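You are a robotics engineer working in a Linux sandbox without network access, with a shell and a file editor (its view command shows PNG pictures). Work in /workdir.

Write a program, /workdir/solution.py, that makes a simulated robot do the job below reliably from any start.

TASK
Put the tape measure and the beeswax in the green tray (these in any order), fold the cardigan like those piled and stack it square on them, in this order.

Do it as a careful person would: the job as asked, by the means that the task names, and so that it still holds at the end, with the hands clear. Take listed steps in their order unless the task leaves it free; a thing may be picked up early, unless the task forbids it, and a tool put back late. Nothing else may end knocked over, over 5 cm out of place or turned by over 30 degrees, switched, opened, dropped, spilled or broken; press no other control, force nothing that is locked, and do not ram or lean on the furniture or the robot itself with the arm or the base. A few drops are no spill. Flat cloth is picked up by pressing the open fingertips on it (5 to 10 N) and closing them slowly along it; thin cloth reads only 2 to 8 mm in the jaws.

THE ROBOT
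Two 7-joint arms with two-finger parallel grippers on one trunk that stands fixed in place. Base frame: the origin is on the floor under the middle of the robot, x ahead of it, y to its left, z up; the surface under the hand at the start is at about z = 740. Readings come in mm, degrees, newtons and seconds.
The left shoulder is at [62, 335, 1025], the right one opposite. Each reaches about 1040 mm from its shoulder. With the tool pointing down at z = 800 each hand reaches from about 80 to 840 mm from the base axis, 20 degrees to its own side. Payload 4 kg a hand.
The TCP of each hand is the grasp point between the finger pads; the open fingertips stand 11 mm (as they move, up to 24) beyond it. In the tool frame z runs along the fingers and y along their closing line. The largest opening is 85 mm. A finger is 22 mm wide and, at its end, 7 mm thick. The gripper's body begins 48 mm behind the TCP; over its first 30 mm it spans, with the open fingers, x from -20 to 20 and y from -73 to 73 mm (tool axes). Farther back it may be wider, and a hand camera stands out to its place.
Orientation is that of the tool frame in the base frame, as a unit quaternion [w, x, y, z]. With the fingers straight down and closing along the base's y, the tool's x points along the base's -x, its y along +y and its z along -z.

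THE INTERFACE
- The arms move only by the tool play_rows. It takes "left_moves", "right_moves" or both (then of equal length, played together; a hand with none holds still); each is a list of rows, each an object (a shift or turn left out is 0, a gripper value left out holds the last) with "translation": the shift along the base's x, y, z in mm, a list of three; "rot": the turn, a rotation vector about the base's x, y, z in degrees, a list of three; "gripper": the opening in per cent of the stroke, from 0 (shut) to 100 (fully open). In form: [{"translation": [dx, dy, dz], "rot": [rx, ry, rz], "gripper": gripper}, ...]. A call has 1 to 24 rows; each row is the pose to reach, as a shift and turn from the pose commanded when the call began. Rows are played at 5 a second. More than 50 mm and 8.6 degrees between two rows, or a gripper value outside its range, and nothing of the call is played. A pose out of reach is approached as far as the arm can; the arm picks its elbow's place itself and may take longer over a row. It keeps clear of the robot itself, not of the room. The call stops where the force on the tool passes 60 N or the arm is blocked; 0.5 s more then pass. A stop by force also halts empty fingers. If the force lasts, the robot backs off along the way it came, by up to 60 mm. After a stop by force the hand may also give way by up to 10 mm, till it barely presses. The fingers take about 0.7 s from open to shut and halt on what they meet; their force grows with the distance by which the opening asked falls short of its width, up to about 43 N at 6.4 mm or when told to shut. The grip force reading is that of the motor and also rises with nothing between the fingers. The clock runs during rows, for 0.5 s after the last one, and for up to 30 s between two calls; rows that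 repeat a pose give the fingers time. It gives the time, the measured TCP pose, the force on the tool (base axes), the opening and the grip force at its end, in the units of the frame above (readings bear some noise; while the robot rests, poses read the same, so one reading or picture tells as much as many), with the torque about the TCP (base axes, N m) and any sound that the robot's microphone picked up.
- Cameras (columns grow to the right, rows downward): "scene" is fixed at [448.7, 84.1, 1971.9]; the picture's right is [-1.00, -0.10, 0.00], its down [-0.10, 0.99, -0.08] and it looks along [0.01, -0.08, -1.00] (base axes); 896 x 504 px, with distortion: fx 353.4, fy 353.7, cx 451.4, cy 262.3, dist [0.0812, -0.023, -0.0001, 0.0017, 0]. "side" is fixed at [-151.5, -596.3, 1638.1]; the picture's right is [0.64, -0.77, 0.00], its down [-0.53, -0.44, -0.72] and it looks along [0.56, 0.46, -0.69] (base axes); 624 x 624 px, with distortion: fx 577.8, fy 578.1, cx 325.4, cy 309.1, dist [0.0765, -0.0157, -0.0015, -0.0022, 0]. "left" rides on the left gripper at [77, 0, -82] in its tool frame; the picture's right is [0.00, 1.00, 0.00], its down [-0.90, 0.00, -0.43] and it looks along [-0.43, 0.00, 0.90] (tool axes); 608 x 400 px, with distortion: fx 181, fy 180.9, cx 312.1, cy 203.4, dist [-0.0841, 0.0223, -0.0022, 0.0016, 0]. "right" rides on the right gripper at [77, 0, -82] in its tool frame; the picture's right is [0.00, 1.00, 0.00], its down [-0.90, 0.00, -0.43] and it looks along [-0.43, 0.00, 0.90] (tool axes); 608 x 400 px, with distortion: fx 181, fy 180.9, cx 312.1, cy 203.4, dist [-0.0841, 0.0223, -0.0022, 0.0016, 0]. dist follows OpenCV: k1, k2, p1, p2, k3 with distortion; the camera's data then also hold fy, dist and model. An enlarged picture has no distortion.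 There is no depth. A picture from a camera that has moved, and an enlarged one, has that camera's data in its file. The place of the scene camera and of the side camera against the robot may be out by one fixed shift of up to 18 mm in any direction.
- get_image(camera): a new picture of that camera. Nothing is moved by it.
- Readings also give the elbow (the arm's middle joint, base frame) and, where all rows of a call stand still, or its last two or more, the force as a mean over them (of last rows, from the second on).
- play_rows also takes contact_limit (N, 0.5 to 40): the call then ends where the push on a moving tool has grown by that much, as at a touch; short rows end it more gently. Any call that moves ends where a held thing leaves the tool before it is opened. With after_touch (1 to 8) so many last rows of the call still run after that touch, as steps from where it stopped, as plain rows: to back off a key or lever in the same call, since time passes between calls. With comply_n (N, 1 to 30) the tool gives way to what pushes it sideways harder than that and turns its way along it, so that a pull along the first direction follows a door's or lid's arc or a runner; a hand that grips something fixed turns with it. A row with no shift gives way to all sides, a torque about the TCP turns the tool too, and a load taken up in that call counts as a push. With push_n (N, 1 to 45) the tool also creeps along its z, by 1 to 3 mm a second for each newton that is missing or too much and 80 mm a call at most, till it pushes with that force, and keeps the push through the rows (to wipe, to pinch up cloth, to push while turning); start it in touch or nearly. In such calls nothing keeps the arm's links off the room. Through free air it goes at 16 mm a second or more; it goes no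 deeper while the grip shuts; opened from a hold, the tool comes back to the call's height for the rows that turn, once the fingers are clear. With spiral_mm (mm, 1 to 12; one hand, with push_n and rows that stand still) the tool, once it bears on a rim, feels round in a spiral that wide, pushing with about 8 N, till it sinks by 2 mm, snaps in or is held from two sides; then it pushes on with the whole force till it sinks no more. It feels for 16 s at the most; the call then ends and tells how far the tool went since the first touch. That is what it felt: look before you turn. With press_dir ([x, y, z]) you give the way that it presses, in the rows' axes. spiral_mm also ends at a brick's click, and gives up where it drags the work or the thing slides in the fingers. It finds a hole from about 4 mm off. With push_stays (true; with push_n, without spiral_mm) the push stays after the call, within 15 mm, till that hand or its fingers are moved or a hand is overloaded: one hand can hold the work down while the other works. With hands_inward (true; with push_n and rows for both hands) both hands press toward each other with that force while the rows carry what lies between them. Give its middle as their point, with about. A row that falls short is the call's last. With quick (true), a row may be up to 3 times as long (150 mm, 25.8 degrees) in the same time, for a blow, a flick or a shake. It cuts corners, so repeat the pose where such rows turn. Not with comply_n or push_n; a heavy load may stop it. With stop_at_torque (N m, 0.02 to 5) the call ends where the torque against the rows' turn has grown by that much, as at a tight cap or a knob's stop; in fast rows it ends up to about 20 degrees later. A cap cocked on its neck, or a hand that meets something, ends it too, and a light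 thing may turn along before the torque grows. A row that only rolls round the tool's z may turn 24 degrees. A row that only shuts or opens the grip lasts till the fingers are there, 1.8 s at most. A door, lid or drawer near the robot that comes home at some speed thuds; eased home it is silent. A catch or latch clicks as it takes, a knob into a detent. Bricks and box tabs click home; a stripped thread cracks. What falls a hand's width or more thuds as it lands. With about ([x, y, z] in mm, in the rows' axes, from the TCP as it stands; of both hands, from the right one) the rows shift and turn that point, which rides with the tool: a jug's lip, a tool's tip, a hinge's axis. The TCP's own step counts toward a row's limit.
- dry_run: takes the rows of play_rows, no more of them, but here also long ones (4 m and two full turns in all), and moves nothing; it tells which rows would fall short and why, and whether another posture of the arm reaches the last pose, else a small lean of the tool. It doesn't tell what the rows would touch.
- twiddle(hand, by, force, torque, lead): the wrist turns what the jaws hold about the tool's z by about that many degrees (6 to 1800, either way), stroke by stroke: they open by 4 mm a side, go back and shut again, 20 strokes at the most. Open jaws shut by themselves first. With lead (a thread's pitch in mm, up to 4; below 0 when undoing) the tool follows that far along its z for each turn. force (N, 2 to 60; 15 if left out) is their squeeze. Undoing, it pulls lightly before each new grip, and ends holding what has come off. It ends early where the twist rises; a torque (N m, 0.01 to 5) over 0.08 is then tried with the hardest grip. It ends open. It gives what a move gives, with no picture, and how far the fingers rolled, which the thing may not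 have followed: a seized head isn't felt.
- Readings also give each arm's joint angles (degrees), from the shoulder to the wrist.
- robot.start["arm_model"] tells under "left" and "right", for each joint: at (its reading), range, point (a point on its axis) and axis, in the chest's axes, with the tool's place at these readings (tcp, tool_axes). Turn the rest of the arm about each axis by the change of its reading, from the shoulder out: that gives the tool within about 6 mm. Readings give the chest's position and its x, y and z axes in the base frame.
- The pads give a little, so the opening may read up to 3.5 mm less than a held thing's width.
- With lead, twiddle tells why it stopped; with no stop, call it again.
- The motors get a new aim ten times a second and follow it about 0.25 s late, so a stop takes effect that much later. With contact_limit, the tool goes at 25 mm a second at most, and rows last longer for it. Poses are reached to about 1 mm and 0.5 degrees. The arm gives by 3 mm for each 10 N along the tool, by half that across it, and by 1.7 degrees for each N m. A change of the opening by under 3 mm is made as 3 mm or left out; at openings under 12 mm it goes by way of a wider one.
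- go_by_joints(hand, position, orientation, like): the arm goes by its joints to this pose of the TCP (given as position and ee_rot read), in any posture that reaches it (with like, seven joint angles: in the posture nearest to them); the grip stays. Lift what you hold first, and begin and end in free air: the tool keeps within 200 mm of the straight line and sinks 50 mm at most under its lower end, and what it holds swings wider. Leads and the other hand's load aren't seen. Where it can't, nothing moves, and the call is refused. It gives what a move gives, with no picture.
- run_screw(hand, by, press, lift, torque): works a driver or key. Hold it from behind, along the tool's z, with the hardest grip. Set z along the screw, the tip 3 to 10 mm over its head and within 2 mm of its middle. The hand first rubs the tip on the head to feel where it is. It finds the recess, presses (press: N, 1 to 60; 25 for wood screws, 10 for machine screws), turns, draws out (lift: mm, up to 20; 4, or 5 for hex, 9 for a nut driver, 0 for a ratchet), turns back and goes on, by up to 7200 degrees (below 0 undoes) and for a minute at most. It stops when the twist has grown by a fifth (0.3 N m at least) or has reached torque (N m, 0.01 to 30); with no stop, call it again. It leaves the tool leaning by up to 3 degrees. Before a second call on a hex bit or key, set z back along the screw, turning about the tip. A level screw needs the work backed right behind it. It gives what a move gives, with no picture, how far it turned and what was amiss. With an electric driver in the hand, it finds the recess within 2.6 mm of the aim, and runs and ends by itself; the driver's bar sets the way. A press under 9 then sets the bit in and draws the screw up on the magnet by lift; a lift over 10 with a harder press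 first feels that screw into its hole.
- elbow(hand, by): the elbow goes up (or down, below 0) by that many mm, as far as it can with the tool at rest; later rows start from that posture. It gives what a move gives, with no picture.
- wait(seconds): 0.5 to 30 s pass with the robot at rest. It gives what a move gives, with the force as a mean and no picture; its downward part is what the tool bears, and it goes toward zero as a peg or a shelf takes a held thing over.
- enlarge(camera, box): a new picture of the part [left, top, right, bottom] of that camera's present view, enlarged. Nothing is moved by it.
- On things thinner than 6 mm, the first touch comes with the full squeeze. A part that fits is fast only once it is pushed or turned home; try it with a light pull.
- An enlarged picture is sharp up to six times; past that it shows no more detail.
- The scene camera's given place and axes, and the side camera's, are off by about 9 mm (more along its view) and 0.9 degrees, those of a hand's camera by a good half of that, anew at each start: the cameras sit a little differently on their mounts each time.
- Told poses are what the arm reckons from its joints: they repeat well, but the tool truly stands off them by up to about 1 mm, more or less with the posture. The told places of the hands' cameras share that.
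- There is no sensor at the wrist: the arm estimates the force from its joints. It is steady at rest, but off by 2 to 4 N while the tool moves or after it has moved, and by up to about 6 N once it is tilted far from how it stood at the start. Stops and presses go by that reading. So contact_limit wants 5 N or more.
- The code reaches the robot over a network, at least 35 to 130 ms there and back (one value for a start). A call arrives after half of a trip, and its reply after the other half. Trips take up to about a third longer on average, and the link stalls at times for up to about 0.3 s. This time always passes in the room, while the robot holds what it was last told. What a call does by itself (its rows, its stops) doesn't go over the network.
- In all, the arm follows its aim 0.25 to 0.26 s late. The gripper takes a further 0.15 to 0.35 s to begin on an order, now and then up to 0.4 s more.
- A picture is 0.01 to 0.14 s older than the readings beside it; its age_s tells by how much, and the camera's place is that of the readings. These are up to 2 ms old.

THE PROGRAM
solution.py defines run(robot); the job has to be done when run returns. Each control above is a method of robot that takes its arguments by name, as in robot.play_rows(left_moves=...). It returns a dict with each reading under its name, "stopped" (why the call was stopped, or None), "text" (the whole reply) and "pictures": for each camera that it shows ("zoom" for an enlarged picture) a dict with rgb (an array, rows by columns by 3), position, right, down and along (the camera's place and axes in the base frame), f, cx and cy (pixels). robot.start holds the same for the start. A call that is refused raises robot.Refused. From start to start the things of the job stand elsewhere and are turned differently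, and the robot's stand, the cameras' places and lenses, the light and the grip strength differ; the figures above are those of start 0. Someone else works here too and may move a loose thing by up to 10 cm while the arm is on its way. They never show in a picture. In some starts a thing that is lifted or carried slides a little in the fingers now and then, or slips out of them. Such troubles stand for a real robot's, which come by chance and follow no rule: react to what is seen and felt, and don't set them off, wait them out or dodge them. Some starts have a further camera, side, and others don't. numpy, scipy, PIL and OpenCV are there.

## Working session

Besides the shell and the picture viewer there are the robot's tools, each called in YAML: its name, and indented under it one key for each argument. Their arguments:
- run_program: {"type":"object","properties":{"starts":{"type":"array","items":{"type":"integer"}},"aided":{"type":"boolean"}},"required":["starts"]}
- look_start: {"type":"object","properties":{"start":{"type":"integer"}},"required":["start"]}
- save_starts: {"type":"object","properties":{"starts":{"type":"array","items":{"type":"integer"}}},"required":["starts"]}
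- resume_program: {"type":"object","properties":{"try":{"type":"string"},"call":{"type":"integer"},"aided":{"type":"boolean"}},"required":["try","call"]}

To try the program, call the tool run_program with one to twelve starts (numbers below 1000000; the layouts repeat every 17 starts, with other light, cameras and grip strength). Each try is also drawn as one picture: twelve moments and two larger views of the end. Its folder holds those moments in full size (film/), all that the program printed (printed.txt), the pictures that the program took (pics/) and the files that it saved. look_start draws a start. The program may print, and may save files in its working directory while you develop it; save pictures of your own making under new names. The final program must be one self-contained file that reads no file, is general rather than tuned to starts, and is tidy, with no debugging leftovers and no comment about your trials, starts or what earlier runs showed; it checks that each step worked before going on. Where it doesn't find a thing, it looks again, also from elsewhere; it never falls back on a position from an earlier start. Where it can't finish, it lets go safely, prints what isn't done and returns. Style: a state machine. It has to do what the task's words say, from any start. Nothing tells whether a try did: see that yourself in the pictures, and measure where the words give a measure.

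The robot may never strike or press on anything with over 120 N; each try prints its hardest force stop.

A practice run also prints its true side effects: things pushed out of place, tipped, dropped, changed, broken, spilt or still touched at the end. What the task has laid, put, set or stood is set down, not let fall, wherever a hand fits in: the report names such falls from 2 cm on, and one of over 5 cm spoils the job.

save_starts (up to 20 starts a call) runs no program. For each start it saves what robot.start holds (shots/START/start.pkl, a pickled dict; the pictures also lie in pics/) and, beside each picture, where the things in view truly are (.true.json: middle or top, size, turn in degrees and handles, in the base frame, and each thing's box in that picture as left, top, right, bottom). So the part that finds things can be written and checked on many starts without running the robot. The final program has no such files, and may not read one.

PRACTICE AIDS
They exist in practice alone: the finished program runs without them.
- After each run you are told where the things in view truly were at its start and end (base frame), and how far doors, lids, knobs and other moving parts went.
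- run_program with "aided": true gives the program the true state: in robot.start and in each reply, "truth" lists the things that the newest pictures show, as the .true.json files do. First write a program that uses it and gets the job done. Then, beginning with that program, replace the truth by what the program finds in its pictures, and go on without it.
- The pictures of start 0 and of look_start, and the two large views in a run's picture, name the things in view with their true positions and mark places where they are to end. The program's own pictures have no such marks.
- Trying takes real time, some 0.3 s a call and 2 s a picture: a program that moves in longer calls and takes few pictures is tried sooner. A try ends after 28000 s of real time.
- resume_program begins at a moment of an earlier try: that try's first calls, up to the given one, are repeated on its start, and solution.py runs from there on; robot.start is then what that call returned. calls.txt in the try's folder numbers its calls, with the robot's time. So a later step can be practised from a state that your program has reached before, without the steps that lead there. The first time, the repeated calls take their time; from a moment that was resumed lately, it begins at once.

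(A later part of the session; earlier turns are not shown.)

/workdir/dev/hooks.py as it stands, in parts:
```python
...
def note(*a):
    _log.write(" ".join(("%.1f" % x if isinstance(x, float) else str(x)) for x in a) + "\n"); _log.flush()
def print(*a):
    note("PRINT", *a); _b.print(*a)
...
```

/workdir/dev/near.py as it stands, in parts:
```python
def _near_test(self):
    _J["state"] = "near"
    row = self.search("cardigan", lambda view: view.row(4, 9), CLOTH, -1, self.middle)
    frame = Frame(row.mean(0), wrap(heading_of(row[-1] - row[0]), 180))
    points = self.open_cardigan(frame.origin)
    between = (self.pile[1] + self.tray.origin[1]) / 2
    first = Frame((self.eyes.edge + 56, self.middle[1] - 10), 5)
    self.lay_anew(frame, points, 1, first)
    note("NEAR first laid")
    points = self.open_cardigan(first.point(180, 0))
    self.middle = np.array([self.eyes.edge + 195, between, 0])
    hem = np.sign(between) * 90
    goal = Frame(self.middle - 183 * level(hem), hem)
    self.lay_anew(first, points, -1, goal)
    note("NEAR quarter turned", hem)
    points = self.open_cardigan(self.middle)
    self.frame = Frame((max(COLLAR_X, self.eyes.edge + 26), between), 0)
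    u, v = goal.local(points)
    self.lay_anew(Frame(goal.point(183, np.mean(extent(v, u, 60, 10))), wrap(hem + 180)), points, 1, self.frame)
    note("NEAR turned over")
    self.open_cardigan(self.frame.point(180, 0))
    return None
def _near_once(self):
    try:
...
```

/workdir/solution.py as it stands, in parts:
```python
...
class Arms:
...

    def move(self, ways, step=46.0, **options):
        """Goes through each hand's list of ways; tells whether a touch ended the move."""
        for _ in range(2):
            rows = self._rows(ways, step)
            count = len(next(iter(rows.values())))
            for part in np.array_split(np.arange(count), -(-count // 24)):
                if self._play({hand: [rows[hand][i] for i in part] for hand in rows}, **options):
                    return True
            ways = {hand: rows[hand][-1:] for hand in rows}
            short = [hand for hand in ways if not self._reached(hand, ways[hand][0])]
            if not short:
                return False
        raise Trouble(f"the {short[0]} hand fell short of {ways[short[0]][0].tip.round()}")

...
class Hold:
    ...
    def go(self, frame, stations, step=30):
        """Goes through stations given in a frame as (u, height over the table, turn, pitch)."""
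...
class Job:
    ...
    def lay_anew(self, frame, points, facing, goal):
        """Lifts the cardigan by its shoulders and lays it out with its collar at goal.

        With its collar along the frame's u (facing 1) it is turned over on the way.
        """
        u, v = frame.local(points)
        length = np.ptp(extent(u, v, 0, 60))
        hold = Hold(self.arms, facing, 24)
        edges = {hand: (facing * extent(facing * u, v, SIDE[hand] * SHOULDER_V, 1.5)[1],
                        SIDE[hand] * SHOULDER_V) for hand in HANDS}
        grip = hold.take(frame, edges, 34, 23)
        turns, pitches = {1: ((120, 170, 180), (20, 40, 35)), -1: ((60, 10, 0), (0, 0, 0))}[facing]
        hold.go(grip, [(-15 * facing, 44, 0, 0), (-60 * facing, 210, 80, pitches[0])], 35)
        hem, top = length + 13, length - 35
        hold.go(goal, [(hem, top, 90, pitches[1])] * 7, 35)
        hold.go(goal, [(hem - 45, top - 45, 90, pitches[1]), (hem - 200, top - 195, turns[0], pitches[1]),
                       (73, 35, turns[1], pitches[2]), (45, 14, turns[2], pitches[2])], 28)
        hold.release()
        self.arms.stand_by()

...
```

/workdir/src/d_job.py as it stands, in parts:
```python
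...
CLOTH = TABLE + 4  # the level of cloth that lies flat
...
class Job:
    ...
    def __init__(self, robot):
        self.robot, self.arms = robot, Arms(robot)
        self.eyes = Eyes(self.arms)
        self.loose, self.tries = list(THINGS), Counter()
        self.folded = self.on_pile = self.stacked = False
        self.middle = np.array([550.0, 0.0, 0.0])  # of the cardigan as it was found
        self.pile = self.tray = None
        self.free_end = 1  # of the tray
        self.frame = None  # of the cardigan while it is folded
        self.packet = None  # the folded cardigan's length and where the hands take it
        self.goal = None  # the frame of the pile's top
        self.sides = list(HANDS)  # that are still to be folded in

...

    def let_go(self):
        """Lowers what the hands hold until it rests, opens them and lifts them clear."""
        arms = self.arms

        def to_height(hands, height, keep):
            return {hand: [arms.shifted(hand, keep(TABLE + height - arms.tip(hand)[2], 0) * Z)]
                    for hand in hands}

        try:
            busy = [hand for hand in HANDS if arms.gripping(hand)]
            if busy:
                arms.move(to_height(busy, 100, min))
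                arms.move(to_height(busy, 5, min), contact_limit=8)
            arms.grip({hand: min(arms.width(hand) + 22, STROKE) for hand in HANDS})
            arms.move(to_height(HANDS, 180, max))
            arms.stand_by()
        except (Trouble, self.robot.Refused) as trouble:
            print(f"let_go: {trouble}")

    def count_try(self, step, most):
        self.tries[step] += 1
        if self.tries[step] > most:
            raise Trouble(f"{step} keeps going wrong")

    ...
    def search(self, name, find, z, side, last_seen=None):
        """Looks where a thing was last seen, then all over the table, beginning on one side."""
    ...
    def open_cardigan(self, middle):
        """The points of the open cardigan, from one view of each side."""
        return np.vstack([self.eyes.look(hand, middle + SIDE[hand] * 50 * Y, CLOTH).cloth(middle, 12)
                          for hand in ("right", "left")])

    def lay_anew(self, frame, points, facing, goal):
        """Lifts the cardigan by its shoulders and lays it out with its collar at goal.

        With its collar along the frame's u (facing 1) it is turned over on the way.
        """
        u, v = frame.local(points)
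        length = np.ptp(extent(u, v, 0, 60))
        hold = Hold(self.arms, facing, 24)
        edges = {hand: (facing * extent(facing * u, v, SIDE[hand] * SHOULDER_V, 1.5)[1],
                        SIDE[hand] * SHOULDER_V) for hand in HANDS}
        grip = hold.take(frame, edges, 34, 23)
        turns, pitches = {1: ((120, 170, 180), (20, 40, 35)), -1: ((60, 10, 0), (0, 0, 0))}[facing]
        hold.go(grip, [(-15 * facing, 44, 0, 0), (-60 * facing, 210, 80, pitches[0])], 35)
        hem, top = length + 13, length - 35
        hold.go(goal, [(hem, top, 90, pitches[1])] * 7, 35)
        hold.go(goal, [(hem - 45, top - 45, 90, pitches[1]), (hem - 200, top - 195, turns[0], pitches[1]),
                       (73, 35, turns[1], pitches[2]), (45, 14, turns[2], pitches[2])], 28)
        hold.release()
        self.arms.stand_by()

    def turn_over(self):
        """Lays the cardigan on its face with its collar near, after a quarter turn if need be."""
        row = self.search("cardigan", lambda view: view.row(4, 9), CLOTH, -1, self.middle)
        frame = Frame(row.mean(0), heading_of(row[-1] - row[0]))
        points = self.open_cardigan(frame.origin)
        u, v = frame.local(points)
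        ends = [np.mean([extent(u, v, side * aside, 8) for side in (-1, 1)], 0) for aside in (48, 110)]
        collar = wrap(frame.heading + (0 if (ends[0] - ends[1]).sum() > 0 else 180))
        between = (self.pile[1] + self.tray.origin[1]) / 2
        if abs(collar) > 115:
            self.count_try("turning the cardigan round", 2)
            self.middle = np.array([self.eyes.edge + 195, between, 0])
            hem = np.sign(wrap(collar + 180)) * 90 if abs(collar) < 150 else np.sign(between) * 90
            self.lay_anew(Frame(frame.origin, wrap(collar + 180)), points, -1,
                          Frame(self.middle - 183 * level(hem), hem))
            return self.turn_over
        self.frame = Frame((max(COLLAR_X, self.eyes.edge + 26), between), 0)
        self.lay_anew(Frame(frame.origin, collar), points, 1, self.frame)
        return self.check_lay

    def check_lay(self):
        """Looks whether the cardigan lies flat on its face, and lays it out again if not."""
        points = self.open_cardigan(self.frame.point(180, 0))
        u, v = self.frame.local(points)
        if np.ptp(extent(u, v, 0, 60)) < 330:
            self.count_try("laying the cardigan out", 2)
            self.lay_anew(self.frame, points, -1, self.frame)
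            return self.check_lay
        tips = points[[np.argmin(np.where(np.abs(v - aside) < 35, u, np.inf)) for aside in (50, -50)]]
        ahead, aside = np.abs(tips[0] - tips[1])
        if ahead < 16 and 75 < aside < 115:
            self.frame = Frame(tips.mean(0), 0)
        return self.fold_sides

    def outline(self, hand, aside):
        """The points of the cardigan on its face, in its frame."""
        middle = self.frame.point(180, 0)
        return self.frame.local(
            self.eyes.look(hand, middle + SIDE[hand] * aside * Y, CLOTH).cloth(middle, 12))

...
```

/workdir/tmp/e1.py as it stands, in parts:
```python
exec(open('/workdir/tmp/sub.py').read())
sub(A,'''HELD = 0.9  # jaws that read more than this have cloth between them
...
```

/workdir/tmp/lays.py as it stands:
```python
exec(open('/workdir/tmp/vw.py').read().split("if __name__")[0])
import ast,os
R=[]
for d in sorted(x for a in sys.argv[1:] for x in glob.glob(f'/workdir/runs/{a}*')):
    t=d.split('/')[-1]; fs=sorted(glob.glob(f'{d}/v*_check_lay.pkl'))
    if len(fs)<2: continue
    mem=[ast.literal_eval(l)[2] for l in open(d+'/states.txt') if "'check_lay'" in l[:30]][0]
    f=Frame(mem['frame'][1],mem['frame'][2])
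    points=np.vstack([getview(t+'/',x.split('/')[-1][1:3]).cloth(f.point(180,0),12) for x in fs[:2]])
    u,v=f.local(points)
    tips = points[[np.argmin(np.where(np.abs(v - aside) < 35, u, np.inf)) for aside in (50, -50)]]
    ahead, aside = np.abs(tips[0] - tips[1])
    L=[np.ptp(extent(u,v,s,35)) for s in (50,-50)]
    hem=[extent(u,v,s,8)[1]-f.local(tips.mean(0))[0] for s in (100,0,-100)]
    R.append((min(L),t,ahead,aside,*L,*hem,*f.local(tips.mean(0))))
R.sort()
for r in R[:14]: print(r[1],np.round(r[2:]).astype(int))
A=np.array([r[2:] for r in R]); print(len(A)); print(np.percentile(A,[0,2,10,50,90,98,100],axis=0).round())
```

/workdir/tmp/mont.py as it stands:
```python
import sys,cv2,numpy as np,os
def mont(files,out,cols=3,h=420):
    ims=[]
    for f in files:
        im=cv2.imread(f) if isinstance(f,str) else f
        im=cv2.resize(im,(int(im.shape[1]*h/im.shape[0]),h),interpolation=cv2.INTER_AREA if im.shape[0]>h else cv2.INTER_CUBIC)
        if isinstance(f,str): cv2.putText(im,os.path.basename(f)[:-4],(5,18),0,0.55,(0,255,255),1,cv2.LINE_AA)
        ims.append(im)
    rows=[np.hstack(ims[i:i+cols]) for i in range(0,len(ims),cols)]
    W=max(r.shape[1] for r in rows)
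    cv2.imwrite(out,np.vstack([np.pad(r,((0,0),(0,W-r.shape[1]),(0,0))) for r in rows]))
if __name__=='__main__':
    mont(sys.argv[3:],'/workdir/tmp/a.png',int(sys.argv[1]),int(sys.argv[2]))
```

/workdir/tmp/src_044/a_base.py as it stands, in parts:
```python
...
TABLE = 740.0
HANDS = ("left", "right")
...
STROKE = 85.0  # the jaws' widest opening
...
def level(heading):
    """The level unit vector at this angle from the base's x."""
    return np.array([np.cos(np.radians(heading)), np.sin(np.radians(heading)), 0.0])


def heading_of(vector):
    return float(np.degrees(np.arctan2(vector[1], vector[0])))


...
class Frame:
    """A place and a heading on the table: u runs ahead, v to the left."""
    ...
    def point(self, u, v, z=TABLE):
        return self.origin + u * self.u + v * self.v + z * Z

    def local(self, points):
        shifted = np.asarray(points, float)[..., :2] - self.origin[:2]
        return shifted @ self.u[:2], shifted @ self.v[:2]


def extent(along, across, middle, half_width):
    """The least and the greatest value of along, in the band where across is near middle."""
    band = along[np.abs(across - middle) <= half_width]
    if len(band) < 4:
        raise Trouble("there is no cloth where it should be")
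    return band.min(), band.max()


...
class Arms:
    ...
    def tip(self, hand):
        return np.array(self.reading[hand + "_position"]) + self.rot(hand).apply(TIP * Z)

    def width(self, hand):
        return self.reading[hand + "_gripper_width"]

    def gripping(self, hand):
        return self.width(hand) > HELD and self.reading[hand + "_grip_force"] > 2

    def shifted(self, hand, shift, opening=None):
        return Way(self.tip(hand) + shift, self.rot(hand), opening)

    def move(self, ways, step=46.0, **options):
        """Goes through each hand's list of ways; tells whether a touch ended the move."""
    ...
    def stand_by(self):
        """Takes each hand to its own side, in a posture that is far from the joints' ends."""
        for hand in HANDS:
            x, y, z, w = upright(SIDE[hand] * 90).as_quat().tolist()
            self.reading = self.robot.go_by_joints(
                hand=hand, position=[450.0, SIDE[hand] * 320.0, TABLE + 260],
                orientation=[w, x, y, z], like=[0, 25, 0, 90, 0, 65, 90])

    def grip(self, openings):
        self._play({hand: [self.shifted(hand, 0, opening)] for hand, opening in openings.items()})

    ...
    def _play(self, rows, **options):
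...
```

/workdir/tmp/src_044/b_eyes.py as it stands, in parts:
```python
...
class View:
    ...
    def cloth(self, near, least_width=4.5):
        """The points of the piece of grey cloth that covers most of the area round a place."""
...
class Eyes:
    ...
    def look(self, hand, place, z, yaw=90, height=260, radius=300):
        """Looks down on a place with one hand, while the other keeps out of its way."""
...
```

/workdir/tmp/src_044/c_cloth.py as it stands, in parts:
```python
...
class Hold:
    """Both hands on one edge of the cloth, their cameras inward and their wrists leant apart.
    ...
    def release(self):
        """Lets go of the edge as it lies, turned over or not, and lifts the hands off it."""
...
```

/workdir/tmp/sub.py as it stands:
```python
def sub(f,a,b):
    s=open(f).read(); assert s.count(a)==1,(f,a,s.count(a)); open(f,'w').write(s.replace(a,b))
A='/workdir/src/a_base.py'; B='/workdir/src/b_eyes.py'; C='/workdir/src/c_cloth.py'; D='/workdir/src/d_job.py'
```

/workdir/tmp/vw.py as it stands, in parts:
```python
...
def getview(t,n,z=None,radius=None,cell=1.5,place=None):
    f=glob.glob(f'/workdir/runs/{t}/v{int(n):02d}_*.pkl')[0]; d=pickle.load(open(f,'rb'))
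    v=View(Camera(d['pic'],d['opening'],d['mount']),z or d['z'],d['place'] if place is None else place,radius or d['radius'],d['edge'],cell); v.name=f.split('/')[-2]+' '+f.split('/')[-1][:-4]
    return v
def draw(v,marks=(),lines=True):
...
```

```bash
cd /workdir; python3 - <<'EOF'
exec(open('/workdir/tmp/sub.py').read())
sub(A,'''        """Takes each hand to its own side, in a posture that is far from the joints' ends."""
        for hand in HANDS:
''','''        """Takes each hand up and to its own side, in a posture that is far from the joints' ends."""
        lifts = {hand: np.clip(TABLE + 180 - self.tip(hand)[2], 0, 180) * Z for hand in HANDS}
        self._play({hand: [self.shifted(hand, k * lift) for k in (0.25, 0.5, 0.75, 1)]
                    for hand, lift in lifts.items()})
        for hand in HANDS:
''')
s=open(D).read()
a=s.index('    def let_go(self):'); b=s.index('    def count_try(')
s=s[:a]+'''    def let_go(self):
        """Lowers what the hands hold until it rests, opens them and takes them clear."""
        arms = self.arms

        def lower():
            busy = [hand for hand in HANDS if arms.gripping(hand)]
            for height, options in ((100, {}), (5, {"contact_limit": 8})) if busy else ():
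                arms.move({hand: [arms.shifted(hand, min(TABLE + height - arms.tip(hand)[2], 0) * Z)]
                           for hand in busy}, **options)

        def open_jaws():
            arms.grip({hand: min(arms.width(hand) + 22, STROKE) for hand in HANDS})

        for step in (lower, open_jaws, arms.stand_by):
            try:
                step()
            except (Trouble, self.robot.Refused) as trouble:
                print(f"let_go: {trouble}")

'''+s[b:]
open(D,'w').write(s)
sub(D,'''        length = np.ptp(extent(u, v, 0, 60))
        hold = Hold(self.arms, facing, 24)''','''        self.length = max(self.length, np.ptp(extent(u, v, 0, 60)))
        hold = Hold(self.arms, facing, 24)''')
sub(D,'hem, top = length + 13, length - 35','hem, top = self.length + 13, self.length - 35')
sub(D,'''        hold.release()
        self.arms.stand_by()
''','''        hold.release()
''')
sub(D,'''        self.pile = self.tray = None
''','''        self.length = 0.0  # of the open cardigan
        self.pile = self.tray = None
''')
sub(D,'''        row = self.search("cardigan", lambda view: view.row(4, 9), CLOTH, -1, self.middle)
        frame = Frame(row.mean(0), heading_of(row[-1] - row[0]))
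''','''        if self.frame and self.eyes.look("right", self.middle, CLOTH).row(3, 9) is None:
            return self.check_lay
        row = self.search("cardigan", lambda view: view.row(4, 9), CLOTH, -1, self.middle)
        frame = Frame(row.mean(0), heading_of(row[-1] - row[0]))
''')
sub(D,'np.array([self.eyes.edge + 195, between, 0])','np.array([max(self.eyes.edge + 210, 560), between, 0])')
sub(D,'''                          Frame(self.middle - 183 * level(hem), hem))
''','''                          Frame(self.middle - 183 * level(hem), hem))
            self.arms.stand_by()
''')
s=open(D).read()
a=s.index('    def check_lay(self):'); b=s.index('    def outline(')
s=s[:a]+'''    def check_lay(self):
        """Looks whether the cardigan lies flat with its collar out, and lays it again if not."""
        self.arms.stand_by()
        points = self.open_cardigan(self.frame.point(180, 0))
        u, v = self.frame.local(points)
        missing = self.length - min(np.ptp(extent(u, v, aside, 35)) for aside in (50, -50))
        tips = points[[np.argmin(np.where(np.abs(v - aside) < 35, u, np.inf)) for aside in (50, -50)]]
        ahead, apart = np.abs(tips[0] - tips[1])
        if missing < 32 and ahead < 16 and 70 < apart < 115:
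            self.frame = Frame(tips.mean(0), 0)
        elif missing > 45 or not self.tries["laying the cardigan out"]:
            self.count_try("laying the cardigan out", 2)
            self.lay_anew(self.frame, points, -1, self.frame)
            return self.check_lay
        return self.fold_sides

'''+s[b:]
open(D,'w').write(s)
s=open('/workdir/dev/near.py').read()
s=s.replace("np.array([self.eyes.edge + 195, between, 0])","np.array([max(self.eyes.edge + 210, 560), between, 0])")
s=s.replace('    note("NEAR first laid")','    self.arms.stand_by(); note("NEAR first laid", self.length)')
s=s.replace('    note("NEAR quarter turned", hem)','    note("NEAR quarter turned", hem, self.arms.reading["left_joint angles"], self.arms.reading["right_joint angles"]); self.arms.stand_by()')
s=s.replace('''    note("NEAR turned over")
    self.open_cardigan(self.frame.point(180, 0))
''','''    note("NEAR turned over")
    self.check_lay()
    if self.tries["laying the cardigan out"]: self.check_lay()
''')
open('/workdir/dev/near.py','w').write(s)
EOF
python3 build.py extra=probe,near; python3 - <<'EOF'
exec(open('/workdir/tmp/vw.py').read().split("if __name__")[0])
import ast
L=[]
for d in sorted(glob.glob('/workdir/runs/04[34]_*')):
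    t=d.split('/')[-1]; fs=sorted(glob.glob(f'{d}/v*_turn_over.pkl'))
    vs=[getview(t+'/',x.split('/')[-1][1:3]) for x in fs[:3]]
    row=vs[0].row(4,9); f=Frame(row.mean(0),heading_of(row[-1]-row[0]))
    u,v=f.local(np.vstack([x.cloth(f.origin,12) for x in vs[1:]])); L.append(round(np.ptp(extent(u,v,0,60))))
print(L)
EOF
```

```text
[376, 376, 376, 375, 376, 375, 378, 378, 374, 380, 374, 377, 376, 380, 376, 374, 376, 376, 378, 374, 375, 378, 377, 374]
```

run_program:
  starts: [10,0,6,11,2]
  aided: true

```text
start 10: the program ran to its end; ended at 169 s after 75 calls; force stops 0; side effects: none; picture: runs/046_start10/film.png
truly, at the start (base frame, mm): tape measure middle [316.0, -454.0, 751.0], turned -130.0 degrees; green tray top [632.0, -516.0, 745.0], turned 9.0 degrees; beeswax middle [313.0, -378.0, 750.0], turned 88.0 degrees; grey cardigan middle [474.0, -140.0, 742.0], its own corners (two of the hem, then the upper outer ends) [[389.0, 217.0, 746.0], [357.0, -488.0, 746.0], [608.0, -310.0, 741.0], [623.0, 18.0, 741.0]], the middle of its top edge [657.0, -148.0, 742.0], 100% lying open; folded cardigan middle [640.0, 184.0, 778.0], turned -89.0 degrees; folded cardigan middle [646.0, 192.0, 753.0], turned -91.0 degrees; green tray middle [632.0, -516.0, 752.0], turned 9.0 degrees
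truly, at the end (base frame, mm): tape measure middle [316.0, -454.0, 751.0], turned -130.0 degrees; green tray top [632.0, -516.0, 745.0], turned 9.0 degrees; beeswax middle [313.0, -378.0, 750.0], turned 88.0 degrees; grey cardigan middle [605.0, -169.0, 747.0], its own corners (two of the hem, then the upper outer ends) [[742.0, -301.0, 745.0], [748.0, -22.0, 746.0], [467.0, -23.0, 755.0], [475.0, -322.0, 751.0]], the middle of its top edge [407.0, -177.0, 745.0], 80% lying open; green tray middle [632.0, -516.0, 752.0], turned 9.0 degrees; orange shorts middle [575.0, -694.0, 782.0], its own corners (two of the hem, then the upper outer ends) [[527.0, -667.0, 741.0], [562.0, -751.0, 741.0], [613.0, -719.0, 744.0], [612.0, -669.0, 741.0]], the middle of its top edge [649.0, -675.0, 742.0], 19% lying open; folded cardigan middle [640.0, 184.0, 778.0], turned -89.0 degrees; folded cardigan middle [646.0, 192.0, 753.0], turned -91.0 degrees; small neck band middle [800.0, 148.0, 742.0], its own corners [[765.0, 68.0, 741.0], [831.0, 68.0, 741.0], [834.0, 69.0, 742.0], [768.0, 68.0, 743.0]], 56% lying open
Not done: the tape measure is not in the tray.
Not done: the beeswax is not in the tray.
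Not done: the cardigan is not folded.
Not done: the cardigan is not stacked square on the pile.

start 0: the program ran to its end; ended at 207 s after 97 calls; force stops 0; side effects: none; picture: runs/046_start0/film.png
truly, at the start (base frame, mm): tape measure middle [284.0, -422.0, 751.0], turned 179.0 degrees; green tray top [611.0, -452.0, 745.0], turned 8.0 degrees; beeswax middle [345.0, -347.0, 750.0], turned 96.0 degrees; grey cardigan middle [474.0, -90.0, 742.0], its own corners (two of the hem, then the upper outer ends) [[357.0, 258.0, 746.0], [389.0, -447.0, 746.0], [623.0, -248.0, 741.0], [608.0, 80.0, 741.0]], the middle of its top edge [657.0, -82.0, 742.0], 100% lying open; folded cardigan middle [640.0, 234.0, 778.0], turned -89.0 degrees; folded cardigan middle [646.0, 242.0, 753.0], turned -91.0 degrees; green tray middle [611.0, -452.0, 752.0], turned 8.0 degrees
truly, at the end (base frame, mm): tape measure middle [284.0, -422.0, 751.0], turned 179.0 degrees; green tray top [611.0, -452.0, 745.0], turned 8.0 degrees; beeswax middle [345.0, -347.0, 750.0], turned 96.0 degrees; grey cardigan middle [591.0, -127.0, 745.0], its own corners (two of the hem, then the upper outer ends) [[708.0, -278.0, 745.0], [745.0, 38.0, 748.0], [460.0, 34.0, 755.0], [447.0, -272.0, 749.0]], the middle of its top edge [399.0, -113.0, 742.0], 88% lying open; green tray middle [611.0, -452.0, 752.0], turned 8.0 degrees; orange shorts middle [575.0, -644.0, 782.0], its own corners (two of the hem, then the upper outer ends) [[527.0, -617.0, 741.0], [562.0, -701.0, 741.0], [613.0, -669.0, 744.0], [612.0, -619.0, 741.0]], the middle of its top edge [649.0, -625.0, 742.0], 19% lying open; folded cardigan middle [640.0, 234.0, 778.0], turned -89.0 degrees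; folded cardigan middle [646.0, 242.0, 753.0], turned -91.0 degrees; small neck band middle [800.0, 198.0, 742.0], its own corners [[765.0, 118.0, 741.0], [831.0, 118.0, 741.0], [834.0, 119.0, 742.0], [768.0, 118.0, 743.0]], 56% lying open
Not done: the tape measure is not in the tray.
Not done: the beeswax is not in the tray.
Not done: the cardigan is not folded.
Not done: the cardigan is not stacked square on the pile.

start 6: the program ran to its end; ended at 170 s after 80 calls; force stops 0; side effects: none; picture: runs/046_start6/film.png
truly, at the start (base frame, mm): tape measure middle [460.0, -409.0, 751.0], turned 83.0 degrees; green tray top [765.0, -447.0, 745.0], turned -1.0 degrees; beeswax middle [479.0, -309.0, 750.0], turned 96.0 degrees; grey cardigan middle [624.0, -90.0, 742.0], its own corners (two of the hem, then the upper outer ends) [[493.0, 253.0, 746.0], [554.0, -451.0, 746.0], [779.0, -242.0, 741.0], [751.0, 86.0, 741.0]], the middle of its top edge [807.0, -74.0, 742.0], 100% lying open
truly, at the end (base frame, mm): tape measure middle [460.0, -409.0, 751.0], turned 83.0 degrees; green tray top [765.0, -447.0, 745.0], turned -1.0 degrees; beeswax middle [479.0, -309.0, 750.0], turned 96.0 degrees; grey cardigan middle [602.0, -111.0, 745.0], its own corners (two of the hem, then the upper outer ends) [[750.0, -286.0, 751.0], [741.0, 55.0, 746.0], [456.0, 42.0, 748.0], [465.0, -268.0, 750.0]], the middle of its top edge [407.0, -116.0, 742.0], 88% lying open; folded cardigan middle [790.0, 234.0, 778.0], turned -89.0 degrees; orange shorts middle [725.0, -644.0, 782.0], its own corners (two of the hem, then the upper outer ends) [[677.0, -617.0, 741.0], [712.0, -701.0, 741.0], [763.0, -669.0, 744.0], [762.0, -619.0,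 741.0]], the middle of its top edge [799.0, -625.0, 742.0], 19% lying open; green tray middle [765.0, -447.0, 752.0], turned -1.0 degrees; folded cardigan middle [796.0, 242.0, 753.0], turned -91.0 degrees
Not done: the tape measure is not in the tray.
Not done: the beeswax is not in the tray.
Not done: the cardigan is not folded.
Not done: the cardigan is not stacked square on the pile.

start 11: the program ran to its end; ended at 180 s after 88 calls; force stops 0; side effects: none; picture: runs/046_start11/film.png
truly, at the start (base frame, mm): tape measure middle [409.0, -470.0, 751.0], turned 73.0 degrees; green tray top [739.0, -513.0, 745.0], turned 10.0 degrees; beeswax middle [453.0, -372.0, 750.0], turned 89.0 degrees; grey cardigan middle [574.0, -140.0, 742.0], its own corners (two of the hem, then the upper outer ends) [[478.0, 215.0, 746.0], [467.0, -491.0, 746.0], [713.0, -306.0, 741.0], [718.0, 22.0, 741.0]], the middle of its top edge [757.0, -143.0, 742.0], 100% lying open; folded cardigan middle [740.0, 184.0, 778.0], turned -89.0 degrees; folded cardigan middle [746.0, 192.0, 753.0], turned -91.0 degrees
truly, at the end (base frame, mm): tape measure middle [409.0, -470.0, 751.0], turned 73.0 degrees; green tray top [739.0, -513.0, 745.0], turned 10.0 degrees; beeswax middle [453.0, -372.0, 750.0], turned 89.0 degrees; grey cardigan middle [596.0, -162.0, 746.0], its own corners (two of the hem, then the upper outer ends) [[750.0, -298.0, 748.0], [747.0, -33.0, 747.0], [461.0, -12.0, 756.0], [459.0, -308.0, 750.0]], the middle of its top edge [464.0, -159.0, 758.0], 77% lying open; orange shorts middle [675.0, -694.0, 782.0], its own corners (two of the hem, then the upper outer ends) [[627.0, -667.0, 741.0], [662.0, -751.0, 741.0],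 [713.0, -719.0, 744.0], [712.0, -669.0, 741.0]], the middle of its top edge [749.0, -675.0, 742.0], 19% lying open; folded cardigan middle [740.0, 184.0, 778.0], turned -89.0 degrees; green tray middle [739.0, -513.0, 752.0], turned 10.0 degrees; folded cardigan middle [746.0, 192.0, 753.0], turned -91.0 degrees
Not done: the tape measure is not in the tray.
Not done: the beeswax is not in the tray.
Not done: the cardigan is not folded.
Not done: the cardigan is not stacked square on the pile.

start 2: the program ran to its end; ended at 168 s after 80 calls; force stops 0; side effects: none; picture: runs/046_start2/film.png
truly, at the start (base frame, mm): tape measure middle [485.0, -254.0, 751.0], turned -30.0 degrees; green tray top [758.0, -299.0, 745.0], turned 3.0 degrees; beeswax middle [473.0, -162.0, 750.0], turned 96.0 degrees; grey cardigan middle [624.0, 60.0, 742.0], its own corners (two of the hem, then the upper outer ends) [[499.0, 405.0, 746.0], [547.0, -299.0, 746.0], [776.0, -95.0, 741.0], [754.0, 233.0, 741.0]], the middle of its top edge [807.0, 72.0, 742.0], 100% lying open
truly, at the end (base frame, mm): tape measure middle [485.0, -254.0, 751.0], turned -30.0 degrees; green tray top [758.0, -299.0, 745.0], turned 3.0 degrees; beeswax middle [473.0, -162.0, 750.0], turned 96.0 degrees; grey cardigan middle [599.0, 52.0, 746.0], its own corners (two of the hem, then the upper outer ends) [[733.0, -115.0, 745.0], [748.0, 200.0, 745.0], [463.0, 205.0, 753.0], [467.0, -100.0, 753.0]], the middle of its top edge [402.0, 53.0, 743.0], 87% lying open; folded cardigan middle [790.0, 384.0, 778.0], turned -89.0 degrees; green tray middle [758.0, -299.0, 752.0], turned 3.0 degrees; orange shorts middle [725.0, -494.0, 782.0], its own corners (two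 of the hem, then the upper outer ends) [[677.0, -467.0, 741.0], [712.0, -551.0, 741.0], [763.0, -519.0, 744.0], [762.0, -469.0, 741.0]], the middle of its top edge [799.0, -475.0, 742.0], 19% lying open; folded cardigan middle [795.0, 392.0, 753.0], turned -91.0 degrees
Not done: the tape measure is not in the tray.
Not done: the beeswax is not in the tray.
Not done: the cardigan is not folded.
Not done: the cardigan is not stacked square on the pile.
```

```bash
cd /workdir; grep -H "NEAR\|PRINT [^N]" runs/046_*/log.txt | cut -c1-220; python3 - <<'EOF'
exec(open('/workdir/tmp/vw.py').read().split("if __name__")[0])
ims=[]
for t in ('10','0','6','11','2'):
    fs=sorted(glob.glob(f'/workdir/runs/046_start{t}/v*.pkl'))
    ns=[int(f.split('/')[-1][1:3]) for f in fs if 'near' in f or 'check_lay' in f]
    ns=ns[3:]
    row=[draw(getview(f'046_start{t}/',n,None,260,520/225),lines=False) for n in ns][:8]
    row+= [row[0]*0]*(8-len(row)); ims+=row
mont(ims,'/workdir/tmp/a.png',8,225)
EOF
```

```text
runs/046_start0/log.txt:NEAR first laid 376.8
runs/046_start0/log.txt:NEAR quarter turned -90.0 [17.4, 67.1, -33.6, 32.0, 31.8, 77.2, 169.2] [-83.9, -81.2, -69.2, 115.4, -87.1, 90.8, 44.9]
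runs/046_start0/log.txt:NEAR turned over
runs/046_start10/log.txt:NEAR first laid 377.1
runs/046_start10/log.txt:NEAR quarter turned -90.0 [20.3, 66.8, -33.8, 33.8, 31.6, 70.7, 165.0] [-87.8, -40.2, -107.5, 123.3, -66.7, 38.9, 45.5]
runs/046_start10/log.txt:NEAR turned over
runs/046_start11/log.txt:NEAR first laid 378.2
runs/046_start11/log.txt:NEAR quarter turned -90.0 [21.5, 66.2, -27.9, 33.3, 25.8, 70.3, 166.9] [-87.5, -40.3, -107.2, 123.4, -66.8, 38.9, 45.8]
runs/046_start11/log.txt:NEAR turned over
runs/046_start2/log.txt:NEAR first laid 375.9
runs/046_start2/log.txt:NEAR quarter turned 90.0 [-91.0, -49.3, -114.2, 100.9, -58.2, 45.7, 21.9] [13.2, 67.5, -32.6, 31.1, 33.2, 74.8, 174.5]
runs/046_start2/log.txt:NEAR turned over
runs/046_start6/log.txt:NEAR first laid 378.5
runs/046_start6/log.txt:NEAR quarter turned -90.0 [17.8, 66.5, -26.0, 32.8, 25.4, 68.2, 172.1] [-93.4, -43.6, -115.5, 110.3, -59.7, 40.1, 31.9]
runs/046_start6/log.txt:NEAR turned over
```

View /workdir/tmp/a.png

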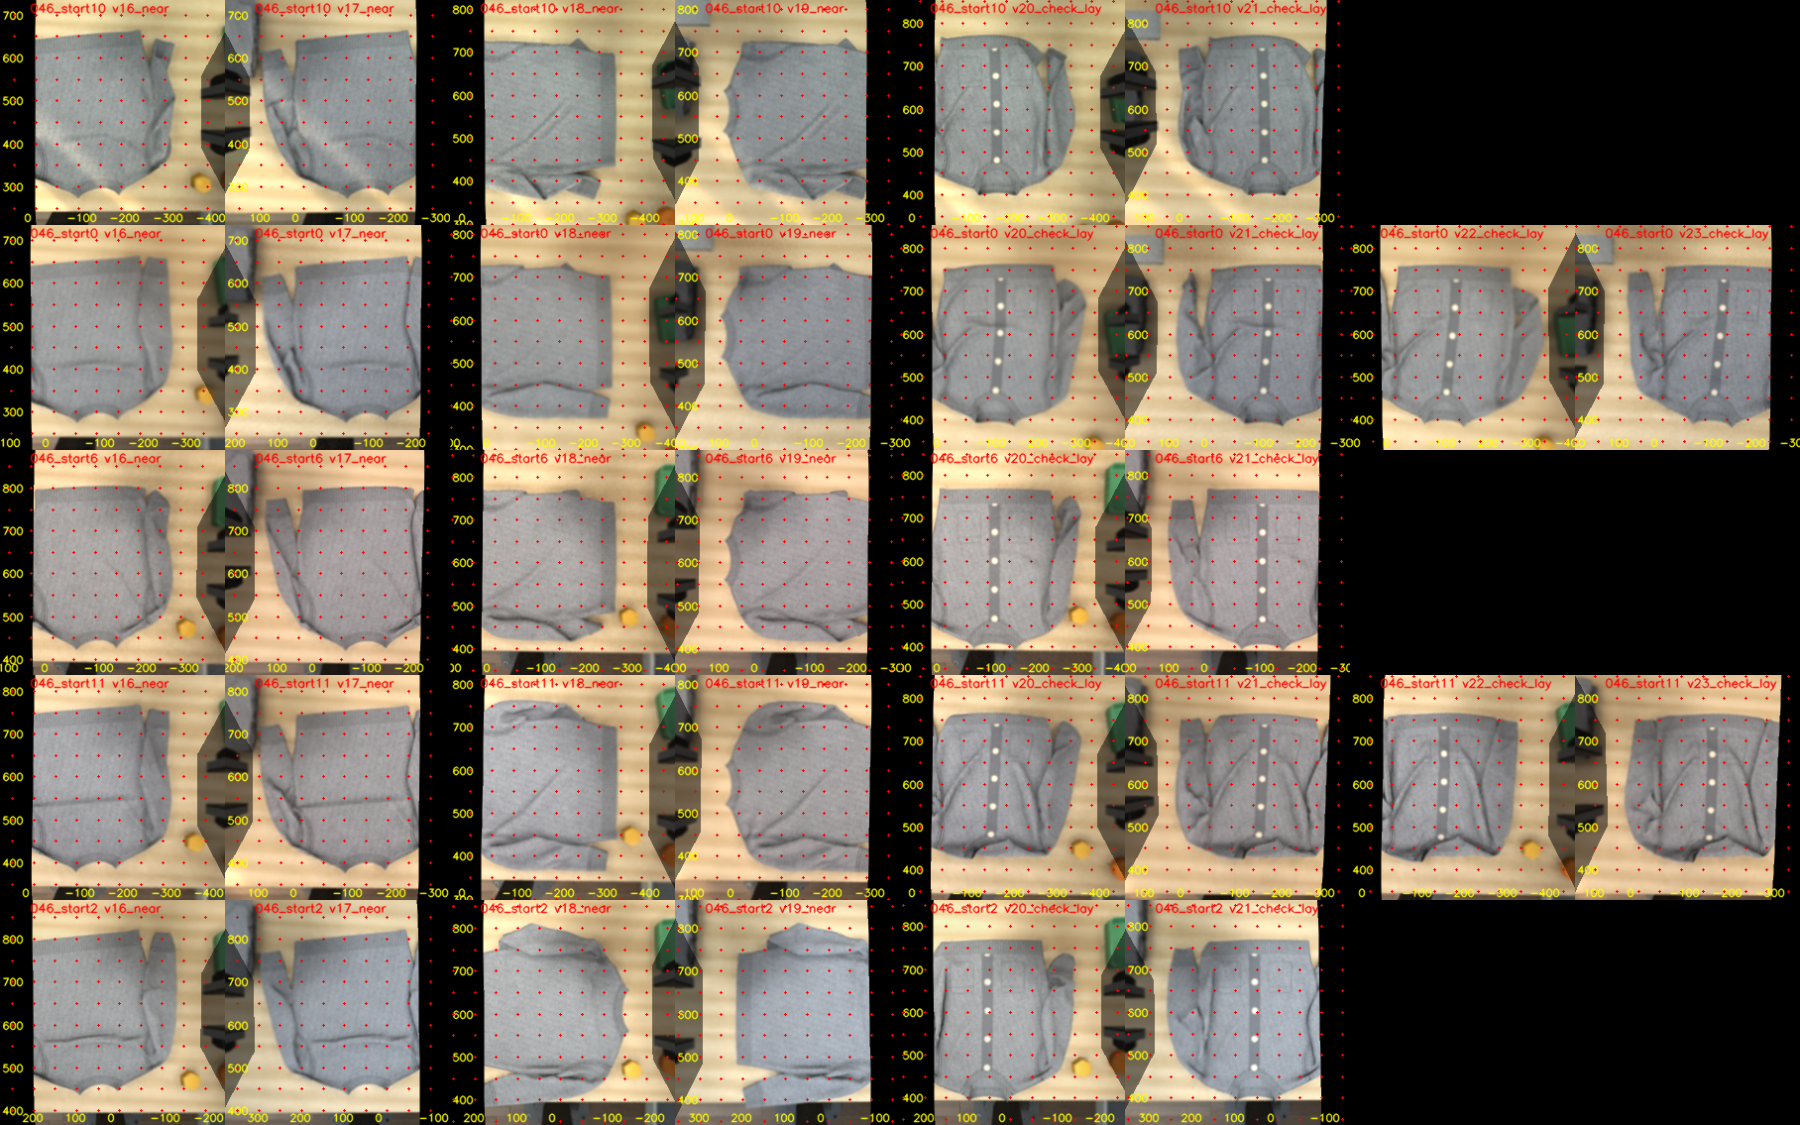

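```bash
cd /workdir; python3 tmp/lays.py 046; sed -n '/NEAR turned over/,$p' runs/046_start0/log.txt | cut -c1-200 | head -40
```

```text
046_start11 [  6  97 342 334 333 338 332  15   9]
046_start0 [  4  70 366 372 359 368 368 -19 -16]
046_start6 [  3  93 369 372 370 370 368 -18  -9]
046_start10 [  0  72 370 370 364 370 351 -10 -16]
046_start2 [  2  88 372 374 368 373 371 -23   8]
5
[[  0.  70. 342. 334. 333. 338. 332. -23. -16.]
 [  0.  70. 344. 337. 335. 340. 333. -23. -16.]
 [  1.  71. 352. 349. 344. 350. 339. -21. -16.]
 [  3.  88. 369. 372. 364. 370. 368. -18.  -9.]
 [  5.  95. 371. 373. 370. 372. 370.   5.   8.]
 [  6.  97. 372. 373. 370. 373. 371.  13.   9.]
 [  6.  97. 372. 374. 370. 373. 371.  15.   9.]]
NEAR turned over
STATE check_lay call 70 t 145.3 real 612
    play t=146.9 n=4  | l [433.  59. 921.] miss 1 F[-1.  2. -1.] w20.5 gf0 | r [ 421. -274.  920.] miss 1 F[4. 0. 2.] w21.2 gf0
    play t=159.7 n=4  | r [ 592. -216. 1000.] miss 1 F[ 1. -1.  1.] w21.2 gf0
  view v20_check_lay right [ 592.  -157.9  740. ] 744.0
    play t=163.0 n=8  | l [ 592.   -1. 1000.] miss 0 F[-0.  0.  0.] w20.5 gf0 | r [ 451. -457.  960.] miss 1 F[ 1. -0.  2.] w21.2 gf0
  view v21_check_lay left [592.  -57.9 740. ] 744.0
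    play t=165.6 n=8  | l [457.  29. 751.] miss 1 F[-1.  0.  0.] w34.5 gf0 | r [ 433. -245.  751.] miss 1 F[-0.  1.  2.] w34.5 gf0
    play t=168.2 n=10 ('push_n', 8.702413915299742)  | l [470.  22. 748.] miss 4 F[-4.  2.  8.] w2.5 gf43 | r [ 445. -237.  747.] miss 4 F[-1. -1. 11.] w2.0 gf43
    play t=170.0 n=6  | r [ 434. -242.  747.] miss 2 F[ 3. -1.  8.] w34.8 gf1
    play t=172.6 n=6  | r [ 436. -245.  749.] miss 4 F[2. 1. 1.] w34.5 gf0
    play t=175.4 n=10 ('push_n', 8.219253051645069)  | r [ 448. -237.  747.] miss 3 F[ 2. -1.  9.] w2.0 gf43
    play t=177.2 n=6  | r [ 436. -242.  746.] miss 1 F[2. 1. 7.] w34.5 gf0
    play t=179.0 n=6  | r [ 442. -241.  749.] miss 3 F[ 2. -1.  1.] w34.5 gf0
    play t=181.6 n=10 ('push_n', 9.444643608667793)  | r [ 454. -234.  747.] miss 2 F[ 0. -2. 10.] w2.8 gf43
    play t=184.0 n=8  | l [524.  21. 939.] miss 4 F[-4.  2. -2.] w2.0 gf43 | r [ 521. -234.  954.] miss 3 F[2. 0. 2.] w2.8 gf42
    play t=187.7 n=15  | l [ 801.   20. 1074.] miss 1 F[-2.  2. -0.] w2.0 gf43 | r [ 802. -236. 1089.] miss 0 F[ 2. -0.  2.] w2.8 gf43
    play t=192.4 n=20  | l [465.  20. 754.] miss 0 F[-2.  0. -0.] w2.0 gf42 | r [ 449. -236.  754.] miss 1 F[4. 1. 3.] w2.8 gf43
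    play t=194.2 n=6  | l [451.  25. 754.] miss 1 F[-2.  0. -0.] w34.5 gf0 | r [ 436. -242.  754.] miss 1 F[ 2. -0.  2.] w33.5 gf0
    play t=195.4 n=3  | l [481.  60. 844.] miss 0 F[-2.  2. -2.] w34.5 gf0 | r [ 466. -277.  845.] miss 1 F[2. 1. 3.] w33.5 gf0
STATE check_lay call 90 t 195.4 real 942
    play t=197.0 n=4  | l [481.  60. 920.] miss 0 F[-2.  1. -2.] w34.5 gf0 | r [ 466. -277.  920.] miss 1 F[ 2. -0.  2.] w33.5 gf0
    play t=203.4 n=4  | r [ 592. -215. 1000.] miss 0 F[3. 1. 2.] w33.5 gf0
  view v22_check_lay right [ 592.  -157.9  740. ] 744.0
    play t=206.6 n=8  | l [ 592.    1. 1001.] miss 2 F[-1.  0. -0.] w34.5 gf0 | r [ 451. -457.  960.] miss 1 F[2. 0. 1.] w33.5 gf0
  view v23_check_lay left [592.  -57.9 740. ] 744.0
PRINT Not done: the tape measure is not in the tray.
PRINT Not done: the beeswax is not in the tray.
PRINT Not done: the cardigan is not folded.
PRINT Not done: the cardigan is not stacked square on the pile.
END call 97 t 206.6 real 959
```

```bash
cd /workdir; python3 - <<'EOF'
exec(open('/workdir/tmp/sub.py').read())
sub(D,'70 < apart < 115','62 < apart < 115')
sub(D,'''            busy = [hand for hand in HANDS if arms.gripping(hand)]
            for height, options in ((100, {}), (5, {"contact_limit": 8})) if busy else ():
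                arms.move({hand: [arms.shifted(hand, min(TABLE + height - arms.tip(hand)[2], 0) * Z)]
                           for hand in busy}, **options)
''','''            busy = [hand for hand in HANDS if arms.gripping(hand)]
            if busy:
                arms.move({hand: [arms.lowered(hand, 100)] for hand in busy})
                arms.move({hand: [arms.lowered(hand, 5)] for hand in busy}, contact_limit=8)
''')
sub(A,'''    def move(self, ways''','''    def lowered(self, hand, height):
        return self.shifted(hand, min(TABLE + height - self.tip(hand)[2], 0) * Z)

    def move(self, ways''')
EOF
python3 build.py final; awk 'length>104{print FILENAME": "FNR": "length}' solution.py; python3 -m pyflakes solution.py 2>&1 | head; wc -l solution.py; sed -n '/^# -* the job/,/def hand_for/p' solution.py; ls runs/044_start19/pics | tail -12; cat runs/044_start19/pics/$(ls runs/044_start19/pics | grep json | tail -8 | head -1)
```

```text
solution.py: 846: 106
python3.13: No module named pyflakes
1068 solution.py
# ---------------------------------------------------------------- the job

Thing = namedtuple("Thing", "name colour width least_area most_area")
THINGS = (Thing("tape measure", "orange", 52, 1500, 4200), Thing("beeswax", "yellow", 42, 750, 2800))
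CLOTH = TABLE + 4  # the level of cloth that lies flat
COLLAR_X = 412.0  # where the collar has to lie for the hands to reach every fold
SHOULDER_V = 140.0  # how far from the cardigan's middle its shoulders are held
HALF_WIDTH = 84.0  # of the cardigan with its sides folded in
TOP_BUTTON = 28.0  # how far ahead of the folded cardigan's middle its top button lies
BUTTON_GAP = 68.0
TRAY = (49.0, 74.0)  # half its width and half its length, inside
TRIES = 6  # failures in a row after which a step is given up


class Job:
    """A state machine: each state is a method that does one step and returns the next state."""

    def __init__(self, robot):
        self.robot, self.arms = robot, Arms(robot)
        self.eyes = Eyes(self.arms)
        self.loose, self.tries = list(THINGS), Counter()
        self.folded = self.on_pile = self.stacked = False
        self.middle = np.array([550.0, 0.0, 0.0])  # of the cardigan as it was found
        self.length = 0.0  # of the open cardigan
        self.pile = self.tray = None
        self.free_end = 1  # of the tray
        self.frame = None  # of the cardigan while it is folded
        self.packet = None  # the folded cardigan's length and where the hands take it
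        self.goal = None  # the frame of the pile's top
        self.sides = list(HANDS)  # that are still to be folded in

    def work(self, state):
        failures = 0
        while state and failures < TRIES:
            try:
                state, failures = state(), 0
            except (Trouble, self.robot.Refused) as trouble:
                print(f"{state.__name__}: {trouble}")
                failures += 1
                self.let_go()
        for thing in self.loose:
            print(f"Not done: the {thing.name} is not in the tray.")
        if not self.folded:
            print("Not done: the cardigan is not folded.")
        if not self.stacked:
            print("Not done: the cardigan is not stacked square on the pile.")

    def let_go(self):
        """Lowers what the hands hold until it rests, opens them and takes them clear."""
        arms = self.arms

        def lower():
            busy = [hand for hand in HANDS if arms.gripping(hand)]
            if busy:
                arms.move({hand: [arms.lowered(hand, 100)] for hand in busy})
                arms.move({hand: [arms.lowered(hand, 5)] for hand in busy}, contact_limit=8)

        def open_jaws():
            arms.grip({hand: min(arms.width(hand) + 22, STROKE) for hand in HANDS})

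        for step in (lower, open_jaws, arms.stand_by):
            try:
                step()
            except (Trouble, self.robot.Refused) as trouble:
                print(f"let_go: {trouble}")

    def count_try(self, step, most):
        self.tries[step] += 1
        if self.tries[step] > most:
            raise Trouble(f"{step} keeps going wrong")

    # ---- finding things

    def hand_for(self, place):
216_left.json
216_left.png
217_left.json
217_left.png
218_zoom.json
218_zoom.png
220_left.json
220_left.png
222_left.json
222_left.png
226_zoom.json
226_zoom.png
{"position": [741.9, -277.5, 1080.7], "right": [0.988, 0.0009, 0.1541], "down": [-0.0664, -0.8999, 0.4309], "along": [0.1391, -0.436, -0.8891], "f": 181.0, "cx": 312.1, "cy": 203.4, "fy": 180.9, "dist": [-0.0841, 0.0223, -0.0022, 0.0016, 0], "model": "radial", "age_s": 0.043}
```

```bash
cd /workdir; sed -n 846p solution.py; python3 - <<'EOF'
exec(open('/workdir/tmp/sub.py').read())
sub(D,'''        hold.go(goal, [(hem - 45, top - 45, 90, pitches[1]), (hem - 200, top - 195, turns[0], pitches[1]),
                       (73, 35, turns[1], pitches[2]), (45, 14, turns[2], pitches[2])], 28)
''','''        hold.go(goal, [(hem - 45, top - 45, 90, pitches[1]),
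                       (hem - 200, top - 195, turns[0], pitches[1]),
                       (73, 35, turns[1], pitches[2]), (45, 14, turns[2], pitches[2])], 28)
''')
EOF
python3 build.py final; awk 'length>104{print FILENAME": "FNR": "length}' solution.py; grep -n "open(\|truth\|pickle\|note(" solution.py; cp -r src tmp/src_047
```

```text
        hold.go(goal, [(hem - 45, top - 45, 90, pitches[1]), (hem - 200, top - 195, turns[0], pitches[1]),
```

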